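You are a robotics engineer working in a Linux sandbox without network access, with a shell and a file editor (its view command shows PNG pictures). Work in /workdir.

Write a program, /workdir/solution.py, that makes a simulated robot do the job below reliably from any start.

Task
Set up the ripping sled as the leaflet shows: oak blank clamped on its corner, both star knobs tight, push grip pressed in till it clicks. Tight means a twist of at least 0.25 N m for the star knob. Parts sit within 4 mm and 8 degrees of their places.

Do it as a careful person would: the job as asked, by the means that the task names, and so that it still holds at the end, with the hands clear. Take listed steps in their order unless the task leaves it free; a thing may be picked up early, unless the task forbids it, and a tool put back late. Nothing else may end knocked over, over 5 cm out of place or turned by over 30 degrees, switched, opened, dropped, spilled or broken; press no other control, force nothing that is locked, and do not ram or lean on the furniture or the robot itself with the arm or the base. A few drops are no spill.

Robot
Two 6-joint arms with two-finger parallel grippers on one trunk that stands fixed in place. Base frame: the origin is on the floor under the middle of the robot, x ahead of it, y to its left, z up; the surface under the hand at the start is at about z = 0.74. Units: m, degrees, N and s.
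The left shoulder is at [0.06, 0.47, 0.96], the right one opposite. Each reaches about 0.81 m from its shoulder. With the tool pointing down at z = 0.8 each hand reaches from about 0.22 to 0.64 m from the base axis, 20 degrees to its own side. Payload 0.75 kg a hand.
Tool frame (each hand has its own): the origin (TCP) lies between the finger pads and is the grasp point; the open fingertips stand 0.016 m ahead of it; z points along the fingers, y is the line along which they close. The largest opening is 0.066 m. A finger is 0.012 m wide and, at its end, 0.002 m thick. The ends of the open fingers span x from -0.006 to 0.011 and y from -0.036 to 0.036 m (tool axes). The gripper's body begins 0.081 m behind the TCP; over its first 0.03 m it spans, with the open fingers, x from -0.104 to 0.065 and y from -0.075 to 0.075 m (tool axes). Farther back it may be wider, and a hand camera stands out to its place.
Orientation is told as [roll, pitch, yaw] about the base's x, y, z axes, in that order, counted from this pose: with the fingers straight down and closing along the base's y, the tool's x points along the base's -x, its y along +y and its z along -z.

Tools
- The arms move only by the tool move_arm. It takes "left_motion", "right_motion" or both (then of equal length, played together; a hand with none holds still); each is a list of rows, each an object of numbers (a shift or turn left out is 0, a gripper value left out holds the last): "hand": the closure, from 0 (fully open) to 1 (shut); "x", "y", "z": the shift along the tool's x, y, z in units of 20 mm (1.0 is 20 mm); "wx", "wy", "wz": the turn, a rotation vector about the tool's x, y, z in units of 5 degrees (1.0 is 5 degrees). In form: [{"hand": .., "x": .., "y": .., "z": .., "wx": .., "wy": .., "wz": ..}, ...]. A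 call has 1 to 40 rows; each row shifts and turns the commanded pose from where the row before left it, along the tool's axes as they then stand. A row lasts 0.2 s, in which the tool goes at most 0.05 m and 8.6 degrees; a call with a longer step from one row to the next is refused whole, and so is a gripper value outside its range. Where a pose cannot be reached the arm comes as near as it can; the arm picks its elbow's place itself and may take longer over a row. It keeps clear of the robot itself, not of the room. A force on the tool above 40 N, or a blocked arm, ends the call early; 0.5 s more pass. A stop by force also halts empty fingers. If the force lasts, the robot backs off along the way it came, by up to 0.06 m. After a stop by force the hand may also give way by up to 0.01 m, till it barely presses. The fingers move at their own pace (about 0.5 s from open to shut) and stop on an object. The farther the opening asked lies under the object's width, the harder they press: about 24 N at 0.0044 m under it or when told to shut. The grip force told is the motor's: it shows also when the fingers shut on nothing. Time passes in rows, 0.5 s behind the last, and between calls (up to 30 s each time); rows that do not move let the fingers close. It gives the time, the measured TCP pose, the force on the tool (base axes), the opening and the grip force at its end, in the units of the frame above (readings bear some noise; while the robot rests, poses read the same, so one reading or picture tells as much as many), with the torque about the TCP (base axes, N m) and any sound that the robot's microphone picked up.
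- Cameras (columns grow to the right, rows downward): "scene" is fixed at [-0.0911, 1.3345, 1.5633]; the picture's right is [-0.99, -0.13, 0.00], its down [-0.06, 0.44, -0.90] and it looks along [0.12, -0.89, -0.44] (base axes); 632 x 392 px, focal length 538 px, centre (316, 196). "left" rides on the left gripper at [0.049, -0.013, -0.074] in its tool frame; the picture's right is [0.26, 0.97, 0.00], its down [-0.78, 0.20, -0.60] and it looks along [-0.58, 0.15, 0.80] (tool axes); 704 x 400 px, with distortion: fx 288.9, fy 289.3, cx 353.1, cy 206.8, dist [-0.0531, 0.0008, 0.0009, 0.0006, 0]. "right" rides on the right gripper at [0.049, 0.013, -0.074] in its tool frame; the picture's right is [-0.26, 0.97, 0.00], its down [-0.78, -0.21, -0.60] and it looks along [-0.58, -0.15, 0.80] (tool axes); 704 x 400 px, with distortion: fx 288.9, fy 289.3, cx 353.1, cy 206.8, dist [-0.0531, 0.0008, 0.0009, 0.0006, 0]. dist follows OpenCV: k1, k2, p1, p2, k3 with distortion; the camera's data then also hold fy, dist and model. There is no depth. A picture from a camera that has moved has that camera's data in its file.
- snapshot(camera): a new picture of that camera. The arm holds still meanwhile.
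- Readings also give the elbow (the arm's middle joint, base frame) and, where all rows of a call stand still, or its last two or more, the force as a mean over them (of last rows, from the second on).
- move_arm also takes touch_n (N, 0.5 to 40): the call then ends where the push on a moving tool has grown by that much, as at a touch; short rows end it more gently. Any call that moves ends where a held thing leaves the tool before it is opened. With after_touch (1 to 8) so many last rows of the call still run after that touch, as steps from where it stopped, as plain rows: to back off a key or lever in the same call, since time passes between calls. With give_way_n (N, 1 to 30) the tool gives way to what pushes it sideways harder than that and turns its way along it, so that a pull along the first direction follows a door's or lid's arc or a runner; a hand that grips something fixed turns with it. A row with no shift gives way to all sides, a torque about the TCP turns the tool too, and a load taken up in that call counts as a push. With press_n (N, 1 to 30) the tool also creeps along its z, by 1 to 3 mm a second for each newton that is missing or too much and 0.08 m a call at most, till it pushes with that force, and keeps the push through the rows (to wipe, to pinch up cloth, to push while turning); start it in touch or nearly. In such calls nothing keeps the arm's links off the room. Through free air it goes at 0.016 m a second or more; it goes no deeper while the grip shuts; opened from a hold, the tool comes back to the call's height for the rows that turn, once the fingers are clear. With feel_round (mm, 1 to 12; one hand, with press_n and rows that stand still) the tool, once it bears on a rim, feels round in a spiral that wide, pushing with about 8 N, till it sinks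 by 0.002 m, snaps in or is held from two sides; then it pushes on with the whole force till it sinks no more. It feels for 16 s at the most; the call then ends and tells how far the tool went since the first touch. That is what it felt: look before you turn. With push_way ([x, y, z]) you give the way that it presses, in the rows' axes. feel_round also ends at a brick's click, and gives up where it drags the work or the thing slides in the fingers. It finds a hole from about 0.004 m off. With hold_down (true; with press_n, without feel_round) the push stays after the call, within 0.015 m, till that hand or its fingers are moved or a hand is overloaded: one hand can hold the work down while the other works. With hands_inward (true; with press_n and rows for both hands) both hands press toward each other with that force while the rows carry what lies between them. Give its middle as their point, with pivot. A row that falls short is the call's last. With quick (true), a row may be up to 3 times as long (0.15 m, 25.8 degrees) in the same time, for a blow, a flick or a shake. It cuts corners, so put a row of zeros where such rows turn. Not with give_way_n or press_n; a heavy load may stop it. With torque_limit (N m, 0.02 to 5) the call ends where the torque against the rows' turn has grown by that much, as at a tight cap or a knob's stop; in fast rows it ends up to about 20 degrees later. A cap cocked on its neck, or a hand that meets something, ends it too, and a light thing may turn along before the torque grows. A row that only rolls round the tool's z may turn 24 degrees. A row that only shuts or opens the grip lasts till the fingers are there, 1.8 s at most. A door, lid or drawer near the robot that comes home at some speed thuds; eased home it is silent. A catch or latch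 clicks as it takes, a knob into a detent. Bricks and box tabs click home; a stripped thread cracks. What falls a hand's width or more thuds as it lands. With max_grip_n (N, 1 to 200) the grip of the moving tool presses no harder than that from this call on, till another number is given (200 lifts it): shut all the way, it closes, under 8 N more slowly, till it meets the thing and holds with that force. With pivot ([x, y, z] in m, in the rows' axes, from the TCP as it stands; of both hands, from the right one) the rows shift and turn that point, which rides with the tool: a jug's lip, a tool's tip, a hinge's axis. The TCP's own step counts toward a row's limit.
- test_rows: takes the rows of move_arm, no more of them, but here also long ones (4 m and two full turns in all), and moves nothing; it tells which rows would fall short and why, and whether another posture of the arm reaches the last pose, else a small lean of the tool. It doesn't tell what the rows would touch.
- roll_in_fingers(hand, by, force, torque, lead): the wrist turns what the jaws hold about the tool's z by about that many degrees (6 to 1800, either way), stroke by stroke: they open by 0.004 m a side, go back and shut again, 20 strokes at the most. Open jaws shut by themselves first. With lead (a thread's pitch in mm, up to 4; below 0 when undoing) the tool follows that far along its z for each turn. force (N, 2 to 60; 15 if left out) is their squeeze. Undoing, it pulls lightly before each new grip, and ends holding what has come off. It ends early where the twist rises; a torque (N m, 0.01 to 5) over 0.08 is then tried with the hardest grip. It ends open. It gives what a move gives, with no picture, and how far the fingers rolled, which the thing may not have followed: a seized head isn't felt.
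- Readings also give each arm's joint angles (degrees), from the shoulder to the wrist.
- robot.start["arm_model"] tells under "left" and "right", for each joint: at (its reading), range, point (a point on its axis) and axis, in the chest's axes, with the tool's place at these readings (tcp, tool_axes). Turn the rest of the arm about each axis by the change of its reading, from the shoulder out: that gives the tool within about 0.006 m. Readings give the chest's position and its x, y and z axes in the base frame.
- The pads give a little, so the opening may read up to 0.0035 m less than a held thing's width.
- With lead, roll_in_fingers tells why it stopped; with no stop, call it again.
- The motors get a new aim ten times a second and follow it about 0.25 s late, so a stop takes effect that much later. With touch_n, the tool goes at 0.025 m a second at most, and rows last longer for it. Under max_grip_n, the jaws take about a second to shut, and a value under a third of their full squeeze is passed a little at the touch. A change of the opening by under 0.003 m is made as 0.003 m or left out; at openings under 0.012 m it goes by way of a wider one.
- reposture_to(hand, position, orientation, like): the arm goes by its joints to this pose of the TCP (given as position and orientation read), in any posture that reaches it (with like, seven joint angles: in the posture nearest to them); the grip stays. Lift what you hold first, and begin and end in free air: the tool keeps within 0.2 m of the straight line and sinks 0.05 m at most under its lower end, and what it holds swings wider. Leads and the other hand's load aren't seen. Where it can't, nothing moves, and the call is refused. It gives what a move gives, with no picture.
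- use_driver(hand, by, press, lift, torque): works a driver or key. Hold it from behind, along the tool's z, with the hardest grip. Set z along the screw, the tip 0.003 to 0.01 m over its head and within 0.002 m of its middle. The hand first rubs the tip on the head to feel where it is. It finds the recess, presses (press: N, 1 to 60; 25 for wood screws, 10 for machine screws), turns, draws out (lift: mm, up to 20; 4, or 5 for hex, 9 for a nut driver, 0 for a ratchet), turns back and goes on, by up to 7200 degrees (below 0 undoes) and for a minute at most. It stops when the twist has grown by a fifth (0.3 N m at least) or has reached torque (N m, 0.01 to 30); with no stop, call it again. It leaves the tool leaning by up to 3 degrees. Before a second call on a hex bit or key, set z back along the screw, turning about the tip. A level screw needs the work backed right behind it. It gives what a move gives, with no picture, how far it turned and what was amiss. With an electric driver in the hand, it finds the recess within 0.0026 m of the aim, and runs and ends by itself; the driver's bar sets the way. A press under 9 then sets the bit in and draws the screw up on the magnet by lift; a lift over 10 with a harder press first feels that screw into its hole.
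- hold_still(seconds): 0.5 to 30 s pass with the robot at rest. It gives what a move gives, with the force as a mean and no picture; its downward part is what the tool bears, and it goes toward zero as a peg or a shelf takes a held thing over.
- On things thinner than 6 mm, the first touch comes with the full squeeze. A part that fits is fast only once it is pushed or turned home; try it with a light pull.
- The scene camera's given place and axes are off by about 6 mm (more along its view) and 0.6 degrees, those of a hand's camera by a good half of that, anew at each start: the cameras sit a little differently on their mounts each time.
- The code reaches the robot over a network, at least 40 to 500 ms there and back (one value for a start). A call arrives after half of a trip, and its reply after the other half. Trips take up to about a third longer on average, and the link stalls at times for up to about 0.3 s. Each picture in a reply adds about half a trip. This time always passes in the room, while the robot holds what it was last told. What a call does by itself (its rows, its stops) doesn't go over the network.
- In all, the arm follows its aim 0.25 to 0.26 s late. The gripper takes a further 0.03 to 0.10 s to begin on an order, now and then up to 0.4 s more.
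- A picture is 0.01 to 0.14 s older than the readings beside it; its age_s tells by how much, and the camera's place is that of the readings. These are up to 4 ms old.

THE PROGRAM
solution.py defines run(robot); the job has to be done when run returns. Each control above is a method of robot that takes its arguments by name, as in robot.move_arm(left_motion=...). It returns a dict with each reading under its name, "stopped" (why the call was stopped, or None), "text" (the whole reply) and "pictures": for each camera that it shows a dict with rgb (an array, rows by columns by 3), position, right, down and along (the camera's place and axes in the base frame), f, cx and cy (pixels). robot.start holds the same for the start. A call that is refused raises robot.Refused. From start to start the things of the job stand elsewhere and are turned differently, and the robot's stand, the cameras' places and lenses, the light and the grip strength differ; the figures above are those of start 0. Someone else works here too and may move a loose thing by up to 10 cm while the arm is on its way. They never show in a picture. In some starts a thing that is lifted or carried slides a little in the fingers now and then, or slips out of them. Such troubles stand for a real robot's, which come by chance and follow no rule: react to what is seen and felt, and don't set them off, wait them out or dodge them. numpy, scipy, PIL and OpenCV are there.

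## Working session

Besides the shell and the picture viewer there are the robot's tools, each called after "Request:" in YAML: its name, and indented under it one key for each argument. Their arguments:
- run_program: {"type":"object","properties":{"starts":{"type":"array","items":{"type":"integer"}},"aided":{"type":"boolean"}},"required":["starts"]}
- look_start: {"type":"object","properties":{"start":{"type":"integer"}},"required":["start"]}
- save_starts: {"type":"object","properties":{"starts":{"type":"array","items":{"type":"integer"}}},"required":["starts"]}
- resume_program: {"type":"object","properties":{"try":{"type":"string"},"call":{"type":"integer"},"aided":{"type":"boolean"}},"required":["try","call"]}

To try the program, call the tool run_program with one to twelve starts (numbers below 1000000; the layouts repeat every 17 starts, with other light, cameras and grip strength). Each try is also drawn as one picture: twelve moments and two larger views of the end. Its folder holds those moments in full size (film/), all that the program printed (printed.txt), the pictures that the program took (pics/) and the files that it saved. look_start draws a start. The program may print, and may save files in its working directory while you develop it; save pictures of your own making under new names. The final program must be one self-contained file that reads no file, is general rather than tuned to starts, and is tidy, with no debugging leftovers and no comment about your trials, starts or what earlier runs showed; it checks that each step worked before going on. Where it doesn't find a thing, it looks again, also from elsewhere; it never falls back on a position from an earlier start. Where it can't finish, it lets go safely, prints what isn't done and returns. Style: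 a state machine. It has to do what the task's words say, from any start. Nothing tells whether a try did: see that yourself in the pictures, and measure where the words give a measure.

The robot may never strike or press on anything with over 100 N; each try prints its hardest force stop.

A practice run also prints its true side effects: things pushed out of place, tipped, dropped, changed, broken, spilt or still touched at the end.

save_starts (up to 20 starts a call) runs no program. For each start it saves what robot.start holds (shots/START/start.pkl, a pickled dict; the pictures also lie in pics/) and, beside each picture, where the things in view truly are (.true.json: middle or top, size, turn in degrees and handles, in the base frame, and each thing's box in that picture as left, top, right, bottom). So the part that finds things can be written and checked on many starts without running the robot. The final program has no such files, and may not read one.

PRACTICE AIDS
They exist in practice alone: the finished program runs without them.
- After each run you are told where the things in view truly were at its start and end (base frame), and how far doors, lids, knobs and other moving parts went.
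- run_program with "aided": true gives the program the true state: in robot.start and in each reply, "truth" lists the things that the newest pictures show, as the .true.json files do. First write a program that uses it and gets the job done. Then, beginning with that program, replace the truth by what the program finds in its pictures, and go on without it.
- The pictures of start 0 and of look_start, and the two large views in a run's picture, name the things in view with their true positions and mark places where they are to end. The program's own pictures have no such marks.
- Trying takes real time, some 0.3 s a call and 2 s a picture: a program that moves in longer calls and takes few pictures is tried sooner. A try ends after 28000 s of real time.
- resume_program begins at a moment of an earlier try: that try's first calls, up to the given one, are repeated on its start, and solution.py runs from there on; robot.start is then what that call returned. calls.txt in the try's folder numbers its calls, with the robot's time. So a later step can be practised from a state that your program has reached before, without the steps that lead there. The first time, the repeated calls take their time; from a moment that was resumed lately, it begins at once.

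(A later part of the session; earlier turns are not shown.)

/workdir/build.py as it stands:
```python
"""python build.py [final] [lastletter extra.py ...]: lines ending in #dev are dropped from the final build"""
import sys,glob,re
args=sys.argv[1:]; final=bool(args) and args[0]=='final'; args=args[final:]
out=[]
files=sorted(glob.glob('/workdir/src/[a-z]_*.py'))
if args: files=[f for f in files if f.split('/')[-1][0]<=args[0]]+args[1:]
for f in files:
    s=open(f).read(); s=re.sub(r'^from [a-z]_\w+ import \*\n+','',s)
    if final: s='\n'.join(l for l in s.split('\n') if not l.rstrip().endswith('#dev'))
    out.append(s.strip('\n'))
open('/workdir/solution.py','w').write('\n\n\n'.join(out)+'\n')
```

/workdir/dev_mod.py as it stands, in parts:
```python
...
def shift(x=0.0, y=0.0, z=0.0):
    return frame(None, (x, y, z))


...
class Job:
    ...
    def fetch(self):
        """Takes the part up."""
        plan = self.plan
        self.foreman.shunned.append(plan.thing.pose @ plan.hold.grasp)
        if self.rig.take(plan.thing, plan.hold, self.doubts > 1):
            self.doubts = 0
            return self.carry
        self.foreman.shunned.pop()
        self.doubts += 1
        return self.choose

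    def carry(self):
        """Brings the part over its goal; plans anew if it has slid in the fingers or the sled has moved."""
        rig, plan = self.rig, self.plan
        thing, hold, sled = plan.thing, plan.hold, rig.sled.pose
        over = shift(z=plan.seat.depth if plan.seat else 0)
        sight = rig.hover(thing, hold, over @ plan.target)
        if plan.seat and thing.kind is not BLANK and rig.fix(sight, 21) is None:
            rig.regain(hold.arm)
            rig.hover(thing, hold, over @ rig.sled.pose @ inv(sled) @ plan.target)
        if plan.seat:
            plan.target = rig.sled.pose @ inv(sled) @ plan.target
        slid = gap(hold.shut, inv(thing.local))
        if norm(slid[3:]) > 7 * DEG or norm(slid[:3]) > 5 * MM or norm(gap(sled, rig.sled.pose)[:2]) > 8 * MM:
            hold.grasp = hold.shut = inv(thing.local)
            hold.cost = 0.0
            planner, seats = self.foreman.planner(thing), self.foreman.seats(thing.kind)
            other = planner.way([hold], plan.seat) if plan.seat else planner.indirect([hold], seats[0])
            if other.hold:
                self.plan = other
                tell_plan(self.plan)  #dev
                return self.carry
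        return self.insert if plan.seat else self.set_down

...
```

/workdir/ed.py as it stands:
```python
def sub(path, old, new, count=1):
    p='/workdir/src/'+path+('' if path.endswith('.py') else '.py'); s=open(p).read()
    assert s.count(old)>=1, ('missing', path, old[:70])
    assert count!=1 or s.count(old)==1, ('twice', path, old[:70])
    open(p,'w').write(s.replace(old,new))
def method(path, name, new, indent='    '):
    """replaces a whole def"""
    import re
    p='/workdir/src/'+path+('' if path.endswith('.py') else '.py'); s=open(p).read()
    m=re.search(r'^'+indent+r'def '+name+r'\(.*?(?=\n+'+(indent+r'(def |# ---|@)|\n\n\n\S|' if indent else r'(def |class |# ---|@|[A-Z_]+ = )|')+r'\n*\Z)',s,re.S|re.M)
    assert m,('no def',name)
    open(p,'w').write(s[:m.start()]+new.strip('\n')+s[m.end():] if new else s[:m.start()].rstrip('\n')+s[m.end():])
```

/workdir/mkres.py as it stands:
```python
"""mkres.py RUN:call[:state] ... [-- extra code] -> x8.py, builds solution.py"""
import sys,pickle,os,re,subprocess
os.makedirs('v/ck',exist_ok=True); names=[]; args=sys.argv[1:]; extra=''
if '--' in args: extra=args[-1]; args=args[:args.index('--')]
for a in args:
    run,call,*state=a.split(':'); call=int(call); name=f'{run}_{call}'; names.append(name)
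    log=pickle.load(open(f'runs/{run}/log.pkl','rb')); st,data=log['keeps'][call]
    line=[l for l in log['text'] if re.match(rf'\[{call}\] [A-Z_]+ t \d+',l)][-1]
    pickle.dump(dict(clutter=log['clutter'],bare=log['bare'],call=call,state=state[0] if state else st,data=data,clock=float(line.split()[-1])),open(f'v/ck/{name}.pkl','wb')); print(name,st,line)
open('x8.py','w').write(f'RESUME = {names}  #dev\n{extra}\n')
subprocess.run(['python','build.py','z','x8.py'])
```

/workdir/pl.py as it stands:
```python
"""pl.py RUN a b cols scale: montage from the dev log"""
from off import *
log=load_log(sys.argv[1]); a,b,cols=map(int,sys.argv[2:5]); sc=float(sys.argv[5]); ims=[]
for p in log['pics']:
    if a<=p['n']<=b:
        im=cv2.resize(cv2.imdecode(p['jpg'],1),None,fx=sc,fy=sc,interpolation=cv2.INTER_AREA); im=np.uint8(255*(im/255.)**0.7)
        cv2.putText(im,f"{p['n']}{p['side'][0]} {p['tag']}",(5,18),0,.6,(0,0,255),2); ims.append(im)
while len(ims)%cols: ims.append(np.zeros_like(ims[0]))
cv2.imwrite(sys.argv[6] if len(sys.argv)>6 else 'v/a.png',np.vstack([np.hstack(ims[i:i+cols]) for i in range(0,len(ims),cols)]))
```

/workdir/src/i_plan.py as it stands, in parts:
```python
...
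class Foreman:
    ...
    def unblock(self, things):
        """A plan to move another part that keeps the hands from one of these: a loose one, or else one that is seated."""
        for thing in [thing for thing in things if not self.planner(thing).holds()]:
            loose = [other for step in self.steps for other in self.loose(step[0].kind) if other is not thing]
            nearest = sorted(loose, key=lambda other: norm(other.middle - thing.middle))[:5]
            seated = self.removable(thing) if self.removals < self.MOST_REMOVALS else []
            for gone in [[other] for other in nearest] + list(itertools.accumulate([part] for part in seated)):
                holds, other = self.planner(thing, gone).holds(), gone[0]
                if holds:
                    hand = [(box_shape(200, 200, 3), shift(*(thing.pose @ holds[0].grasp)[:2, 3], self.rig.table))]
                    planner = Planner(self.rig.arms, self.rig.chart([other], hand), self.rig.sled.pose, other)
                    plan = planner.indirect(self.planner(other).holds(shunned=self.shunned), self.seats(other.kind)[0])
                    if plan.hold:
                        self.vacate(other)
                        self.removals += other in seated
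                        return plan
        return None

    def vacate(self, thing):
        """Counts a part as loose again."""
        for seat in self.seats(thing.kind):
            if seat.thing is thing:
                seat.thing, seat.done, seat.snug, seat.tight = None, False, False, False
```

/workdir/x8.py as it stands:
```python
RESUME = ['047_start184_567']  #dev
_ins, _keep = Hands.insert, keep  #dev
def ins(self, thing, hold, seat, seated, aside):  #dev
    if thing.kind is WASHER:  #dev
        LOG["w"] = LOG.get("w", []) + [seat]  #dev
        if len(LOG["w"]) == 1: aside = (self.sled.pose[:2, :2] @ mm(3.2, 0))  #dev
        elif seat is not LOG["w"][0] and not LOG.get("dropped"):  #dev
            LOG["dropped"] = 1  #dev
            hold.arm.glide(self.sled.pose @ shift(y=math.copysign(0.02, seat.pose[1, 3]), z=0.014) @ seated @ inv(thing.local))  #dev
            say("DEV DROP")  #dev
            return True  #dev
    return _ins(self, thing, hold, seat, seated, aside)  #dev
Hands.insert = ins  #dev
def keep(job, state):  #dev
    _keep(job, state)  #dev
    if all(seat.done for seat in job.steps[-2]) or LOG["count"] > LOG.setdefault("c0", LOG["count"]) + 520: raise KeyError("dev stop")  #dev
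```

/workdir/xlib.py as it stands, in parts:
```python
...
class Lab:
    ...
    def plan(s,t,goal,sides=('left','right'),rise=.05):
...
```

```bash
cd /workdir; cut -c1-190 runs/053_start184/log.txt; ./py pl.py 053_start184 640 660 3 0.9 v/a.png
```

```text
[567] RESUMED 567 987.00 986.90
[567] FETCH t 0
[570]    askew 0.76 0.76 [ 0.5 -0.1 -0.2 -1.2  1.5 -0. ]
[570]    locate washer 0.76 0.65 104 [ 0.5 -0.  -0.  -0.   0.  -0. ]
[573]    askew 0.67 0.68 [-0.5  0.1  0.3 -0.7  2.7  0. ]
[573]    locate washer 0.67 0.61 208 [-0.4  0.1  0.  -0.   0.  -0. ]
[575]    settled [-0.2  0.7 -0.  -0.2  0.1  0.1] 1
[576]    grip 21.40 of 24.00 tool moved [ 0.  -1.6  0.2  0.1  0.1  0.1]
[577] CARRY t 1006
[579]    behold washer 0.86 77 [ 0.9  0.2  1.   1.6 -0.6  0.3] [0.86, 0.86, 0.82, 0.88]
[579]    sled 0.84 296 [-0.2  0.3  0.4  0.   0.   0. ]
[579] INSERT t 1014
[581]    behold washer 0.89 77 [-0.1 -0.   0.2  1.1 -0.2  0.2] [0.89, 0.9, 0.8, 0.89]
[581]    sled 0.84 218 [ 0.1 -0.1  0.1  0.   0.  -0.1]
[584]    settled [ 0.3 -0.2  1.2 -0.6  0.2 -0.1] 3
[585]    entered [-0.1 -0.4  0.3]
[587]       lower [1.  0.5 9.3] [0.1 0.9 0.1] [-0.   1.5  0.3  0.4  0.6  0. ]
[588]       lower [1.3 0.4 7.4] [0.1 1.  0.1] [0.  1.6 0.1 0.4 0.1 0.1]
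[590]       lower [2.1 0.9 6.5] [0.1 1.4 0.1] [0.  1.4 0.4 0.3 0.5 0. ]
[591]    behold washer 0.83 74 [ 0.3 -0.  -1.8  0.7 -9.5  0.1] [0.83, 0.85, 0.91, 0.9]
[591]    sled 0.83 203 [ 0.1  0.3 -0.2  0.   0.   0. ]
[591]    NOT IN [5.  0.6 8.5] [-5.2 -6.5 -0.2] enough 6.50
[593] CARRY t 1033
[593]    rise 1 [ 5.  14.  24.1 29.  38.6 41.5 41.5]
[596]    behold washer 0.87 75 [ 0.1 -0.  -0.2  0.2 -3.5  0. ] [0.87, 0.87, 0.88, 0.81]
[596]    sled 0.82 253 [-0.2  0.   0.5  0.   0.  -0. ]
[596] PLAN washer [497.  -47.  890.8] right tilt 22 > 26 pad [ 0.3 -0.3 -0.2] cost 2.01 to [496.7 -45.6 827.1]
[596] CARRY t 1036
[598]    behold washer 0.88 76 [ 0.1  0.1 -0.3  0.2 -3.5  0.1] [0.88, 0.91, 0.86, 0.91]
[598]    sled 0.80 205 [-0.3  0.2 -0.  -0.   0.   0. ]
[598] INSERT t 1038
[600]    behold washer 0.88 76 [-0.1  0.   0.   0.2 -2.1  0.1] [0.88, 0.86, 0.91, 0.8]
[600]    sled 0.81 176 [ 0.6  0.   0.8 -0.   0.  -0.1]
[602]    settled [-0.   0.2  0.6  0.2 -1.   0. ] 2
[603]    entered [-0.1  1.3 -0.4]
[605]       lower [ 0.1 -0.1  6.7] [-0.3 -0.7 -0.5] [ 0.   1.3  0.4  0.7  0.3 -0.3]
[607]       lower [ 0.2 -0.1  6.7] [ 0.1 -0.4 -0.5] [-0.   1.4  0.6  0.7  0.1 -0. ]
[608]    behold washer 0.92 75 [ 0.  -0.  -0.2  0.2 -0.6  0.1] [0.92, 0.89, 0.91, 0.83]
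[608]    sled 0.86 144 [-0.2 -0.4 -0.   0.1  0.1  0.1]
[608]    IN [0.1 0.4 7.7] [-0.3 -0.8 -0.7] enough 9.00
[611] CHECK t 1056
[614]    sled 0.80 386 [-0.1 -0.4 -0.1  0.   0.   0. ]
[614]    SEATED? washer 0.96 95 [-0.3  0.2  0.  -0.   0.   0. ] free 0.96 [-0.3  0.3  0.2 -0.2  0.4  0. ]
[614] TICK t 1060
[614] DONE washer
[614] CHOOSE t 1060
[614] PLAN washer [ 363.1 -262.   754.8] right tilt 41 > 42 pad [-1.9  1.1  3. ] cost 6.11 to [497.6  93.8 827.2]
[614] FETCH t 1060
[617]    askew 0.69 0.70 [ 0.1 -0.  -0.2  2.1 -1.3 -0. ]
[617]    locate washer 0.69 0.59 104 [ 0.1 -0.1 -0.1  0.   0.  -0. ]
[620]    askew 0.71 0.71 [ 0.1 -0.2 -0.8  0.1 -0.5  0. ]
[620]    locate washer 0.71 0.65 208 [ 0.1 -0.2 -0.6  0.  -0.  -0. ]
[623]    settled [-0.7  0.4 -0.5 -0.3 -0.3 -0.2] 2
[624]    grip 21.20 of 24.00 tool moved [ 0.1 -1.1  0.1  0.3  0.6 -0.2]
[625] CARRY t 1082
[627]    behold washer 0.85 73 [-0.6  0.2 -1.8  0.4  0.9  0.2] [0.85, 0.84, 0.8, 0.73]
[627]    sled 0.77 117 [-0.  -0.3 -0.1 -0.  -0.   0. ]
[627] INSERT t 1091
[628] TROUBLE the right arm is kept from its way 
[628] RECOVER t 1094
[630] PUT_ASIDE t 1096
[631] CARRY t 1098
[633]    behold washer 0.86 72 [ 0.2  0.1 -0.2  0.2 -1.   0.1] [0.86, 0.86, 0.8, 0.86]
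[633]    sled 0.80 106 [ 0.3  0.7  0.   0.  -0.  -0. ]
[633] INSERT t 1100
[635]    behold washer 0.87 72 [ 0.1  0.  -0.1  0.2 -0.6  0.1] [0.87, 0.87, 0.81, 0.86]
[635]    sled 0.72 113 [-0.3  0.2  0.1 -0.1 -0.  -0.1]
[644]    settled [-0.3 -0.  -0.4  0.1 -0.1  0.1] 8
[645]    entered [0.3 1.5 1.8]
[646]       lower [0.5 1.8 9.9] [0.4 0.2 0.5] [ 0.2  1.   0.2 -0.1  0.3  0.6]
[648]       lower [-0.4 -0.4  4.9] [0.  0.3 0.2] [ 0.   1.5  0.   0.4  0.7 -0.4]
[650]       lower [0.9 0.6 4.6] [0.1 0.9 0.3] [ 0.   1.6  0.2  0.8  1.1 -0.2]
[651]    behold washer 0.94 68 [-0.1 -0.  -0.2 -0.  -1.  -0. ] [0.94, 0.94, 0.87, 0.92]
[651]    sled 0.73 137 [ 0.3 -0.1 -0.2 -0.1  0.1  0. ]
[651]    IN [0.2 0.6 5.1] [-0.2  0.1  0.2] enough 6.55
[654] CHECK t 1130
[657]    sled 0.74 317 [ 0.1  0.3 -0.1 -0.  -0.1  0.1]
[657]    SEATED? washer 0.93 95 [-0.4 -0.2  0.1 -0.   0.1  0. ] free 0.93 [-0.3 -0.2  0.4 -0.3  0.5  0. ]
[657] TICK t 1133
[657] DONE washer
[657] CHOOSE t 1133
[657] CRASH Traceback (most recent call last):
  File "solution.py", line 2977, in debug
    job.run(state)  #dev
    ~~~~~~~^^^^^^^
  File "solution.py", line 2691, in run
    keep(self, state)  #dev
    ~~~~^^^^^^^^^^^^^
  File "solution.py", line 3001, in keep
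    if all(seat.done for seat in job.steps[-2]) or LOG["count"] > LOG.setdefault("c0", LOG["count"]) + 520: raise KeyError("dev stop")  #dev
                                                                                                            ^^^^^^^^^^^^^^^^^^^^^^^^^^
KeyError: 'dev stop'

[657] END cpu 8 t 1133
```

View /workdir/v/a.png

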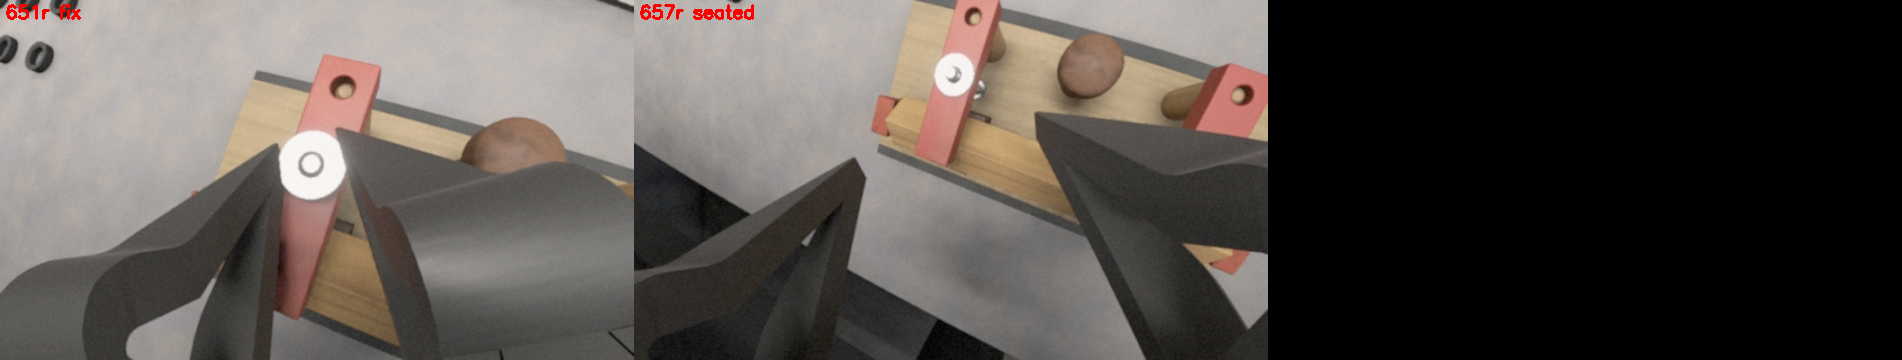

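```bash
cd /workdir; ./py mkres.py 050_start192:508 -- "$(cat extra_w.txt)"
```

```text
050_start192_508 fetch [508] FETCH t 966
```

Request:
resume_program:
  try: "050_start192"
  call: 508

```text
start 192: the program ran to its end; ended at 2328 s after 553 calls; force stops 0; side effects: none; picture: runs/054_start192/film.png
truly, at the start (base frame, m): vee block middle [0.42, 0.288, 0.755], turned -92.0 degrees; end stop middle [0.63, 0.143, 0.766], turned 128.0 degrees; heel post middle [0.643, -0.132, 0.777], turned -36.0 degrees; clamp bar middle [0.535, 0.123, 0.748], turned 67.0 degrees; washer middle [0.322, -0.36, 0.753], turned -90.0 degrees; vee block middle [0.319, 0.221, 0.755], turned -49.0 degrees; end stop middle [0.414, 0.217, 0.766], turned -13.0 degrees; heel post middle [0.394, -0.277, 0.777], turned 38.0 degrees; clamp bar middle [0.632, 0.224, 0.748], turned -93.0 degrees; washer middle [0.37, -0.358, 0.753], turned -94.0 degrees; short oak blank middle [0.318, -0.071, 0.755], turned -96.0 degrees; star knob middle [0.322, -0.29, 0.751], turned 118.0 degrees; star knob middle [0.573, -0.28, 0.751], turned 8.0 degrees; push grip middle [0.631, 0.004, 0.755], turned 16.0 degrees; ripping sled middle [0.492, -0.075, 0.79], turned -90.0 degrees; rubber ring middle [0.538, 0.332, 0.744], turned -90.0 degrees
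truly, at the end (base frame, m): vee block middle [0.457, -0.148, 0.768], turned -90.0 degrees; end stop middle [0.458, -0.207, 0.773], turned 90.0 degrees; heel post middle [0.534, -0.009, 0.785], turned -99.0 degrees; clamp bar middle [0.496, -0.009, 0.818], turned -90.0 degrees; vee block middle [0.458, -0.008, 0.768], turned 90.0 degrees; end stop middle [0.458, 0.05, 0.773], turned 90.0 degrees; heel post middle [0.534, -0.149, 0.785], turned 97.0 degrees; clamp bar middle [0.495, -0.149, 0.818], turned -90.0 degrees; washer middle [0.493, 0.038, 0.772], turned -59.0 degrees; short oak blank middle [0.458, -0.077, 0.79], turned -90.0 degrees; star knob middle [0.322, -0.29, 0.751], turned 118.0 degrees; star knob middle [0.573, -0.28, 0.751], turned 8.0 degrees; push grip middle [0.528, -0.079, 0.787], turned 141.0 degrees; rubber ring middle [0.538, 0.4, 0.744], turned -90.0 degrees; rubber ring middle [0.538, 0.468, 0.744], turned -90.0 degrees; rubber ring middle [0.538, 0.332, 0.744], turned -90.0 degrees
[534]    NOT IN [ 2.8 -0.7  9.2] [-0.  -1.  -0.1] enough 6.50
[574] TROUBLE the washer isn't where it was 
[686] TROUBLE the fingers missed the washer 
[691] TROUBLE the washer isn't where it was 
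[869] TROUBLE the washer isn't where it was 
[1061] TROUBLE the washer isn't to be found 
[1061] END cpu 447 t 2327[1061] CRASH Traceback (most recent call last):
  File "solution.py", line 2977, in debug
    job.run(state)  #dev
    ~~~~~~~^^^^^^^
  File "solution.py", line 2691, in run
    keep(self, state)  #dev
    ~~~~^^^^^^^^^^^^^
  File "solution.py", line 3001, in keep
    if all(seat.done for seat in job.steps[-2]) or LOG["count"] > LOG.setdefault("c0", LOG["count"]) + 520: raise KeyError("dev stop")  #dev
                                                                                                            ^^^^^^^^^^^^^^^^^^^^^^^^^^
KeyError: 'dev stop'
```

```bash
cd /workdir; awk -F'[][]' '$2>=566 && $2<=880' runs/054_start192/log.txt | grep -vE "lower|sled |settled|entered|suspect 0\.[34]" | cut -c1-170 | head -150
```

```text
[567] CHECK t 1072
[574]    SEATED? washer 0.22 280 [ 0.9  0.2 -0.1  0.1 -0.   0. ] free 0.22 [-6.5 -0.5 -1.5  0.4  0.8 -0. ]
[574] TROUBLE the washer isn't where it was 
[574] RECOVER t 1088
[576] WRITE_OFF t 1091
[576] CHOOSE t 1091
[576] SEEK t 1091
[584]    suspect 0.73 [489.4  28.  767.4] lying 0
[591]    examined 0.71823764 0.79 [489.9  28.4 765.5] lying 0 up [-0.  0.  1.]
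[591]    askew 0.83 0.84 [-0.1  0.   0.7  0.6  1.4  0. ]
[591]    locate washer 0.83 0.76 249 [-0.  -0.   0.4  0.   0.  -0. ]
[591] CHOOSE t 1127
[591] PLAN washer [ 498.7 -154.2  830.8] right tilt 0 ~ 0 pad [0.  0.  5.6] cost 28.73 to [325.   25.  741.9]
[591] FETCH t 1127
[595]    askew 0.00 0.91 [ 0.8 -2.1 -1.   1.5  2.   0. ]
[595]    locate washer 0.91 0.77 93 [ 0.8 -2.1 -1.   1.5  2.   0. ]
[595] CHOOSE t 1168
[595] PLAN clamp bar [496.8 -12.8 820.4] right tilt 18 ~ 18 pad [-22.    0.    8.5] cost 8.14 to [ 325.  -154.   741.9]
[595] FETCH t 1168
[598]    askew 0.00 0.79 [-0.9  0.4 -1.4 -1.2  0.4 -0.3]
[598]    locate clamp bar 0.79 0.73 240 [-0.9  0.4 -1.4 -1.2  0.4 -0.3]
[601]    askew 0.00 0.77 [-0.5  0.4 -1.1  0.7  1.5  0.4]
[601]    locate clamp bar 0.77 0.69 466 [-0.5  0.4 -1.1  0.7  1.5  0.4]
[610]    grip 23.20 of 24.00 tool moved [-1.4 -0.3  0.5 -0.3 -0.7 -0.2]
[611] CARRY t 1224
[613]    behold clamp bar 0.81 166 [-0.2  0.2 -0.1 -0.1  0.7  0.3] [0.81, 0.81, 0.8, 0.83]
[613] SET_DOWN t 1228
[617]    set down [-0.3 -0.4 -1.4 -0.3 -0.4 -0.1]
[620] CHOOSE t 1241
[620] rescue washer inf 6.27
[620] PLAN clamp bar [ 494.2 -154.1  820.5] right tilt 0 ~ 0 pad [0.  0.  8.5] cost 6.27 to [324.   28.9 741.9]
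[620] FETCH t 1241
[623]    askew 0.00 0.78 [-0.1  1.2 -1.8  0.8 -2.7  0.1]
[623]    locate clamp bar 0.78 0.70 156 [-0.1  1.2 -1.8  0.8 -2.7  0.1]
[626]    askew 0.00 0.74 [ 0.1 -0.2  0.1 -1.1  0.6  0. ]
[626]    locate clamp bar 0.74 0.69 323 [ 0.1 -0.2  0.1 -1.1  0.6  0. ]
[629]    grip 23.50 of 24.00 tool moved [-0.2  0.1 -0.1 -0.2  0.   0.1]
[630] CARRY t 1288
[632]    behold clamp bar 0.78 159 [-0.4  0.4 -0.2  0.   1.1 -0.3] [0.78, 0.69, 0.44, 0.78]
[632] SET_DOWN t 1292
[638]    set down [ 2.1 -2.1 -1.4 -0.7 -0.1 -0.1]
[641] CHOOSE t 1309
[641] rescue washer inf 7.53
[641] PLAN blank [457.3 -83.4 791.4] left tilt 47 ~ 12 pad [-0.  0.  0.] cost 7.53 to [500.  200.  756.9]
[641] FETCH t 1309
[647]    askew 0.00 0.72 [ 0.8 -0.  -0.1  0.4  0.8  0.4]
[647]    locate blank 0.72 0.65 449 [ 0.8 -0.  -0.1  0.4  0.8  0.4]
[650]    askew 0.00 0.63 [-0.9 -0.5  1.2 -0.1 -2.5 -0.2]
[650]    locate blank 0.63 0.60 646 [-0.9 -0.5  1.2 -0.1 -2.5 -0.2]
[658]    grip 29.30 of 30.00 tool moved [ 0.1  0.2 -0.7  0.   0.1  0. ]
[659] CARRY t 1373
[661]    behold blank 0.86 124 [ 0.1  0.  -0.6 -0.6  0.2  0.4] [0.86, 0.75, 0.87, 0.73]
[661] SET_DOWN t 1378
[666]    set down [-0.9  1.2  0.8  0.2  0.2  0.3]
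[669] CHOOSE t 1394
[669] rescue washer inf 27.27
[669] PLAN washer [489.9  28.4 765.3] left tilt 12 ~ 12 pad [ 0.5 -0.9  6.5] cost 27.27 to [350.  -50.  741.9]
[669] FETCH t 1394
[672]    askew 0.88 0.88 [ 0.3 -1.1 -1.3 -0.9 -1.   0. ]
[672]    locate washer 0.88 0.75 92 [-0.1 -0.7 -0.1  0.  -0.  -0. ]
[675]    askew 0.85 0.85 [ 0.1  0.  -0.1  0.3 -0.2  0. ]
[675]    locate washer 0.85 0.76 168 [ 0.1  0.  -0.1  0.  -0.  -0. ]
[683]    grip 1.40 of 24.00 tool moved [ 1.9  5.6  0.1 -0.   0.4 -0.3]
[686] TROUBLE the fingers missed the washer 
[686] RECOVER t 1434
[688] CHOOSE t 1436
[688] rescue washer inf 29.29
[688] PLAN washer [489.8  27.7 764.8] left tilt 12 ~ 12 pad [ 0.5 -0.9  6.5] cost 29.29 to [350.  -50.  741.9]
[688] FETCH t 1436
[691]    askew 0.20 0.21 [-3.  -0.5  0.6 -1.9 -3.   0. ]
[691]    locate washer 0.20 0.14 86 [-2.7 -0.7  0.  -0.  -0.   0. ]
[691] TROUBLE the washer isn't where it was 
[691] RECOVER t 1452
[693] WRITE_OFF t 1455
[693] CHOOSE t 1455
[693] SEEK t 1455
[708]    examined 0.25420308 0.33 [ 559.7 -131.2  755. ] lying 1 up [-0.7 -0.4 -0.6]
[716]    recheck blank 0.72 93
[716]    examined 0.37040085 0.46 [491.2  -7.  788.8] lying 1 up [ 0.5 -0.2 -0.8]
[724]    suspect 0.709242 [324.6  31.4 758.2] lying 0
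[724]    suspect 0.61 [613.  473.7 739.1] lying 0
[724]    suspect 0.5879701 [541.1 343.9 740.7] lying 0
[724]    suspect 0.54795855 [611.3 341.2 741.5] lying 0
[724]    suspect 0.6486719 [600.9 396.3 743.2] lying 0
[724]    suspect 0.5050783 [542.5 410.3 741.7] lying 0
[724]    suspect 0.5898855 [537.8 457.1 743.7] lying 0
[732]    recheck clamp bar 0.48 849
[732]    examined 0.51563466 0.62 [325.4  31.8 760.7] lying 0 up [-0. -0.  1.]
[732]    askew 0.87 0.65 [-0.   0.  -4.1  0.2 -0.2  0. ]
[732]    locate washer 0.87 0.75 104 [-1.8 -1.3 -2.1 -0.   0.1  0. ]
[732] CHOOSE t 1573
[732] PLAN blank [500.9 201.2 756.9] left tilt 12 > 46 pad [-0.  0.  0.] cost 2.53 to [458.  -83.  791.9]
[732] FETCH t 1573
[737]    locate blank 0.72 0.54 309 [-0.4 -0.  -0.5  0.1  0.   0.3]
[740]    locate blank 0.69 0.58 446 [-0.1 -0.  -0.1  0.3  0.   0.1]
[744]    grip 29.30 of 30.00 tool moved [0.5 0.  1.2 0.4 0.1 0. ]
[745] CARRY t 1610
[747]    behold blank 0.93 127 [-0.7  0.4  0.1  1.  -0.4 -0.3] [0.93, 0.86, 0.84, 0.79]
[747] INSERT t 1615
[749]    behold blank 0.93 127 [-0.4  0.   0.3 -0.1 -0.   0. ] [0.93, 0.93, 0.79, 0.9]
[752]    witness 0.83 124 [ 1.2 -1.2 -0.4 -0.9  2.7 -0.1] z [-0.6  1.3 -1.1]
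[754]    behold blank 0.75 126 [-0.5  0.9  0.4  2.7 -1.4 -0.7] [0.75, 0.72, 0.76, 0.51]
[757]    witness 0.74 117 [ 0.7 -0.7  0.5 -1.3  3.  -0.1] z [-0.8  0.8 -0.1]
[759]    behold blank 0.74 122 [ 0.2  0.6 -1.   1.1 -1.  -0.3] [0.74, 0.8, 0.82, 0.74]
[762]    witness 0.74 122 [-0.  -0.   0.4 -1.5  0.4  0. ] z [-0.3  0.   0.3]
[779]    behold blank 0.73 126 [-0.5  0.3  1.   2.2  0.1 -0.5] [0.73, 0.73, 0.73, 0.6]
[782]    witness 0.76 122 [ 0.7 -0.7 -1.4 -1.2  2.5 -0.2] z [ 0.5  0.7 -1.5]
[782]    IN [-0.  -2.  -2.3] [-0.4  0.8 -0.2] enough 6.50
[787] CHECK t 1675
[792]    SEATED? blank 0.70 449 [ 0.6 -0.6  0.2  0.3  1.3  0.3] free 0.72 [ 0.7 -0.5 -0.1  0.4  1.8  0.4]
[792] TICK t 1682
[792] DONE blank
[792] CHOOSE t 1682
[792] PLAN clamp bar [ 324.6 -149.7  749.8] right tilt 0 > 0 pad [0.  0.  8.5] cost 1.04 to [ 498.3 -153.1  812.8]
[792] FETCH t 1682
[796]    locate clamp bar 0.85 0.77 175 [ 0.6  0.5 -0.4  0.   0.  -0.1]
[799]    locate clamp bar 0.79 0.74 439 [ 0.3 -0.1 -0.9 -0.1 -0.  -0.1]
[803]    grip 23.50 of 24.00 tool moved [ 0.2  1.1 -0.3 -0.3 -0.2 -0.1]
[804] CARRY t 1706
[806]    behold clamp bar 0.85 159 [-0.7  0.6 -0.4  0.8  0.4 -0.1] [0.85, 0.85, 0.62, 0.47]
[806] INSERT t 1710
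[808]    behold clamp bar 0.82 158 [ 0.   0.  -0.1 -0.3  0.1  0. ] [0.82, 0.82, 0.59, 0.45]
[825]    behold clamp bar 0.67 152 [-0.  -0.1  0.5 -0.3 -0.8 -0.3] [0.67, 0.67, 0.48, 0.44]
[825]    roamed 0.56 -> 0.56 162 [-0.4 -0.3  0.6  0.1 -0.   0. ]
[825]    IN [-0.2 -1.3  1.3] [ 0.2 -0.3  0.2] enough 6.50
[828] CHECK t 1744
[831]    SEATED? clamp bar 0.79 151 [-1.1 -0.4 -0.2  0.1  0.1 -0.2] free 0.79 [-0.3 -0.6 -2.4  0.1 -2.8  0.4]
[831] TICK t 1747
[831] DONE clamp bar
[831] CHOOSE t 1747
[831] PLAN clamp bar [326.4  27.6 749.8] right tilt 18 > 18 pad [-22.    0.    8.5] cost 3.07 to [498.9 -12.6 812.9]
[831] FETCH t 1747
[834]    locate clamp bar 0.75 0.66 137 [-0.8 -1.  -0.5 -0.  -0.  -0.3]
[837]    locate clamp bar 0.72 0.67 274 [-0.4  0.1 -0.9 -0.   0.  -0. ]
[840]    grip 23.20 of 24.00 tool moved [-1.1 -0.7  1.3 -0.2 -0.  -0.1]
[841] CARRY t 1766
[843]    behold clamp bar 0.74 170 [-0.3  0.3  0.6 -0.  -1.8 -0.4] [0.74, 0.74, 0.76, 0.78]
[843] INSERT t 1774
[845]    behold clamp bar 0.78 119 [-0.1 -0.  -0.1 -0.2  0.5 -0.1] [0.78, 0.78, 0.73, 0.78]
[860]    behold clamp bar 0.78 164 [-0.9 -0.   1.2  0.5 -1.3  0.2] [0.78, 0.78, 0.77, 0.76]
[860]    IN [-1.1 -0.3 -3.3] [0.1 1.  0.2] enough 6.50
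[863] CHECK t 1805
[866]    SEATED? clamp bar 0.70 213 [ 0.6 -0.3 -0.5 -0.4 -0.5 -0.2] free 0.79 [-0.   0.  -2.8 -1.1 -0.2 -0.1]
[866] TICK t 1808
[866] DONE clamp bar
[866] CHOOSE t 1808
[866] PLAN washer [ 495.5 -153.2  829.8] right tilt 3 > 0 pad [ 0. -0.  1.] cost 0.40 to [ 497.7 -153.9  828.8]
[866] FETCH t 1808
[869]    askew 0.00 0.41 [-1.4  0.4  0.2  2.   2.4  0. ]
[869]    locate washer 0.41 0.32 94 [-1.4  0.4  0.2  2.   2.4  0. ]
```

```bash
cd /workdir; cat > e3.py <<'EOF'
from ed import *
sub('i_plan',"""                        self.vacate(other)
                        self.removals += other in seated
""","""                        self.removals += other in seated
""")
sub('l_job',"""            self.doubts = 0
            return self.carry
""","""            self.foreman.vacate(plan.thing)
            self.doubts = 0
            return self.carry
""")
EOF
./py e3.py; cat t94.py | head -40; python build.py; ./py lint.py
```

```text
"""t94.py MODULE kindfilter reps RUN...: false jumps of behold under perturbed priors"""
import sys, types, importlib, pickle, numpy as np, cv2, math
S=importlib.import_module(sys.argv[1]); globals().update({k:v for k,v in vars(S).items() if not k.startswith('__')})
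rng=np.random.default_rng(0); want=sys.argv[2]; reps=int(sys.argv[3]); tot={}; 
LOG['pics'].append(dict(tag='',items=[]))
for run in sys.argv[4:]:
    log=pickle.load(open(f'runs/{run}/log.pkl','rb'))
    lines={}
    for l in log['text']:
        if ' behold ' in l or ' SLID ' in l: lines[int(l[1:l.index(']')])]=l
    for p in log['pics']:
        if p['n'] not in lines or not p['items']: continue
        name,pose=p['items'][0]
        if want!='all' and want not in name or name=='ripping sled': continue
        arm=types.SimpleNamespace(q=p['q'],width=p['w'],seat=p['seat'],camera=lambda q,c=p['cam']:c,pose=lambda t=p['tool']:t)
        s=Sight(arm,dict(p['meta'],rgb=cv2.imdecode(p['jpg'],1)[...,::-1].copy())).mask()
        things=[Thing(ALL[n],T) for n,T in p['things']]
        thing=min((t for t in things if t.kind.name==name),key=lambda t:norm(t.pose[:3,3]-pose[:3,3]))
        rig=Rig.__new__(Rig); rig.things=things
        pad=p['tool']@shift(*PAD)
        for k in range(reps):
            thing.place(pad@nudge(rng.normal(size=6)*np.r_[mm(.6,.2,.6),.5*DEG,2*DEG,.5*DEG])@inv(pad)@pose,arm); LOG['text'].clear()
            rig.behold(thing,s)
            rel=inv(pose)@pad; g=gap(pose@rel,thing.pose@rel)
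            bad=norm(g[:3])>4*MM or norm(g[3:])>10*DEG
            t=tot.setdefault(name,[0,0]); t[0]+=1; t[1]+=bad
            if bad: print(run,p['n'],g/U6,LOG['text'][-1][:120],flush=True)
print(tot)
unused ['persistent_load', 'rebuild', 'os', 'persistent_id']
unknown attrs ['BINS', 'CELL', 'FAR', 'LAYER', 'LIFT', 'MOST_REMOVALS', 'MOST_SEARCHES', 'MOST_STATES', 'MOST_STOPS', 'MOST_TROUBLES', 'SCATTER', 'X', '__dict__']
long lines []
```

```bash
cd /workdir; cat > e4.py <<'EOF'
from ed import *
sub('l_job',"""            self.foreman.vacate(plan.thing)
            self.doubts = 0
""","""            self.doubts = 0
""")
sub('l_job',"""        over = shift(z=plan.seat.depth if plan.seat else 0)
""","""        self.foreman.vacate(thing)
        over = shift(z=plan.seat.depth if plan.seat else 0)
""")
EOF
./py e4.py; python build.py; cp solution.py dev_mod.py; timeout 400 ./py t94.py dev_mod washer 6 047_start183 047_start184 047_start185 047_start186 047_start187 047_start188 050_start190 050_start192 2>&1 | tail -12
```

```text
{'washer': [288, 0]}
```

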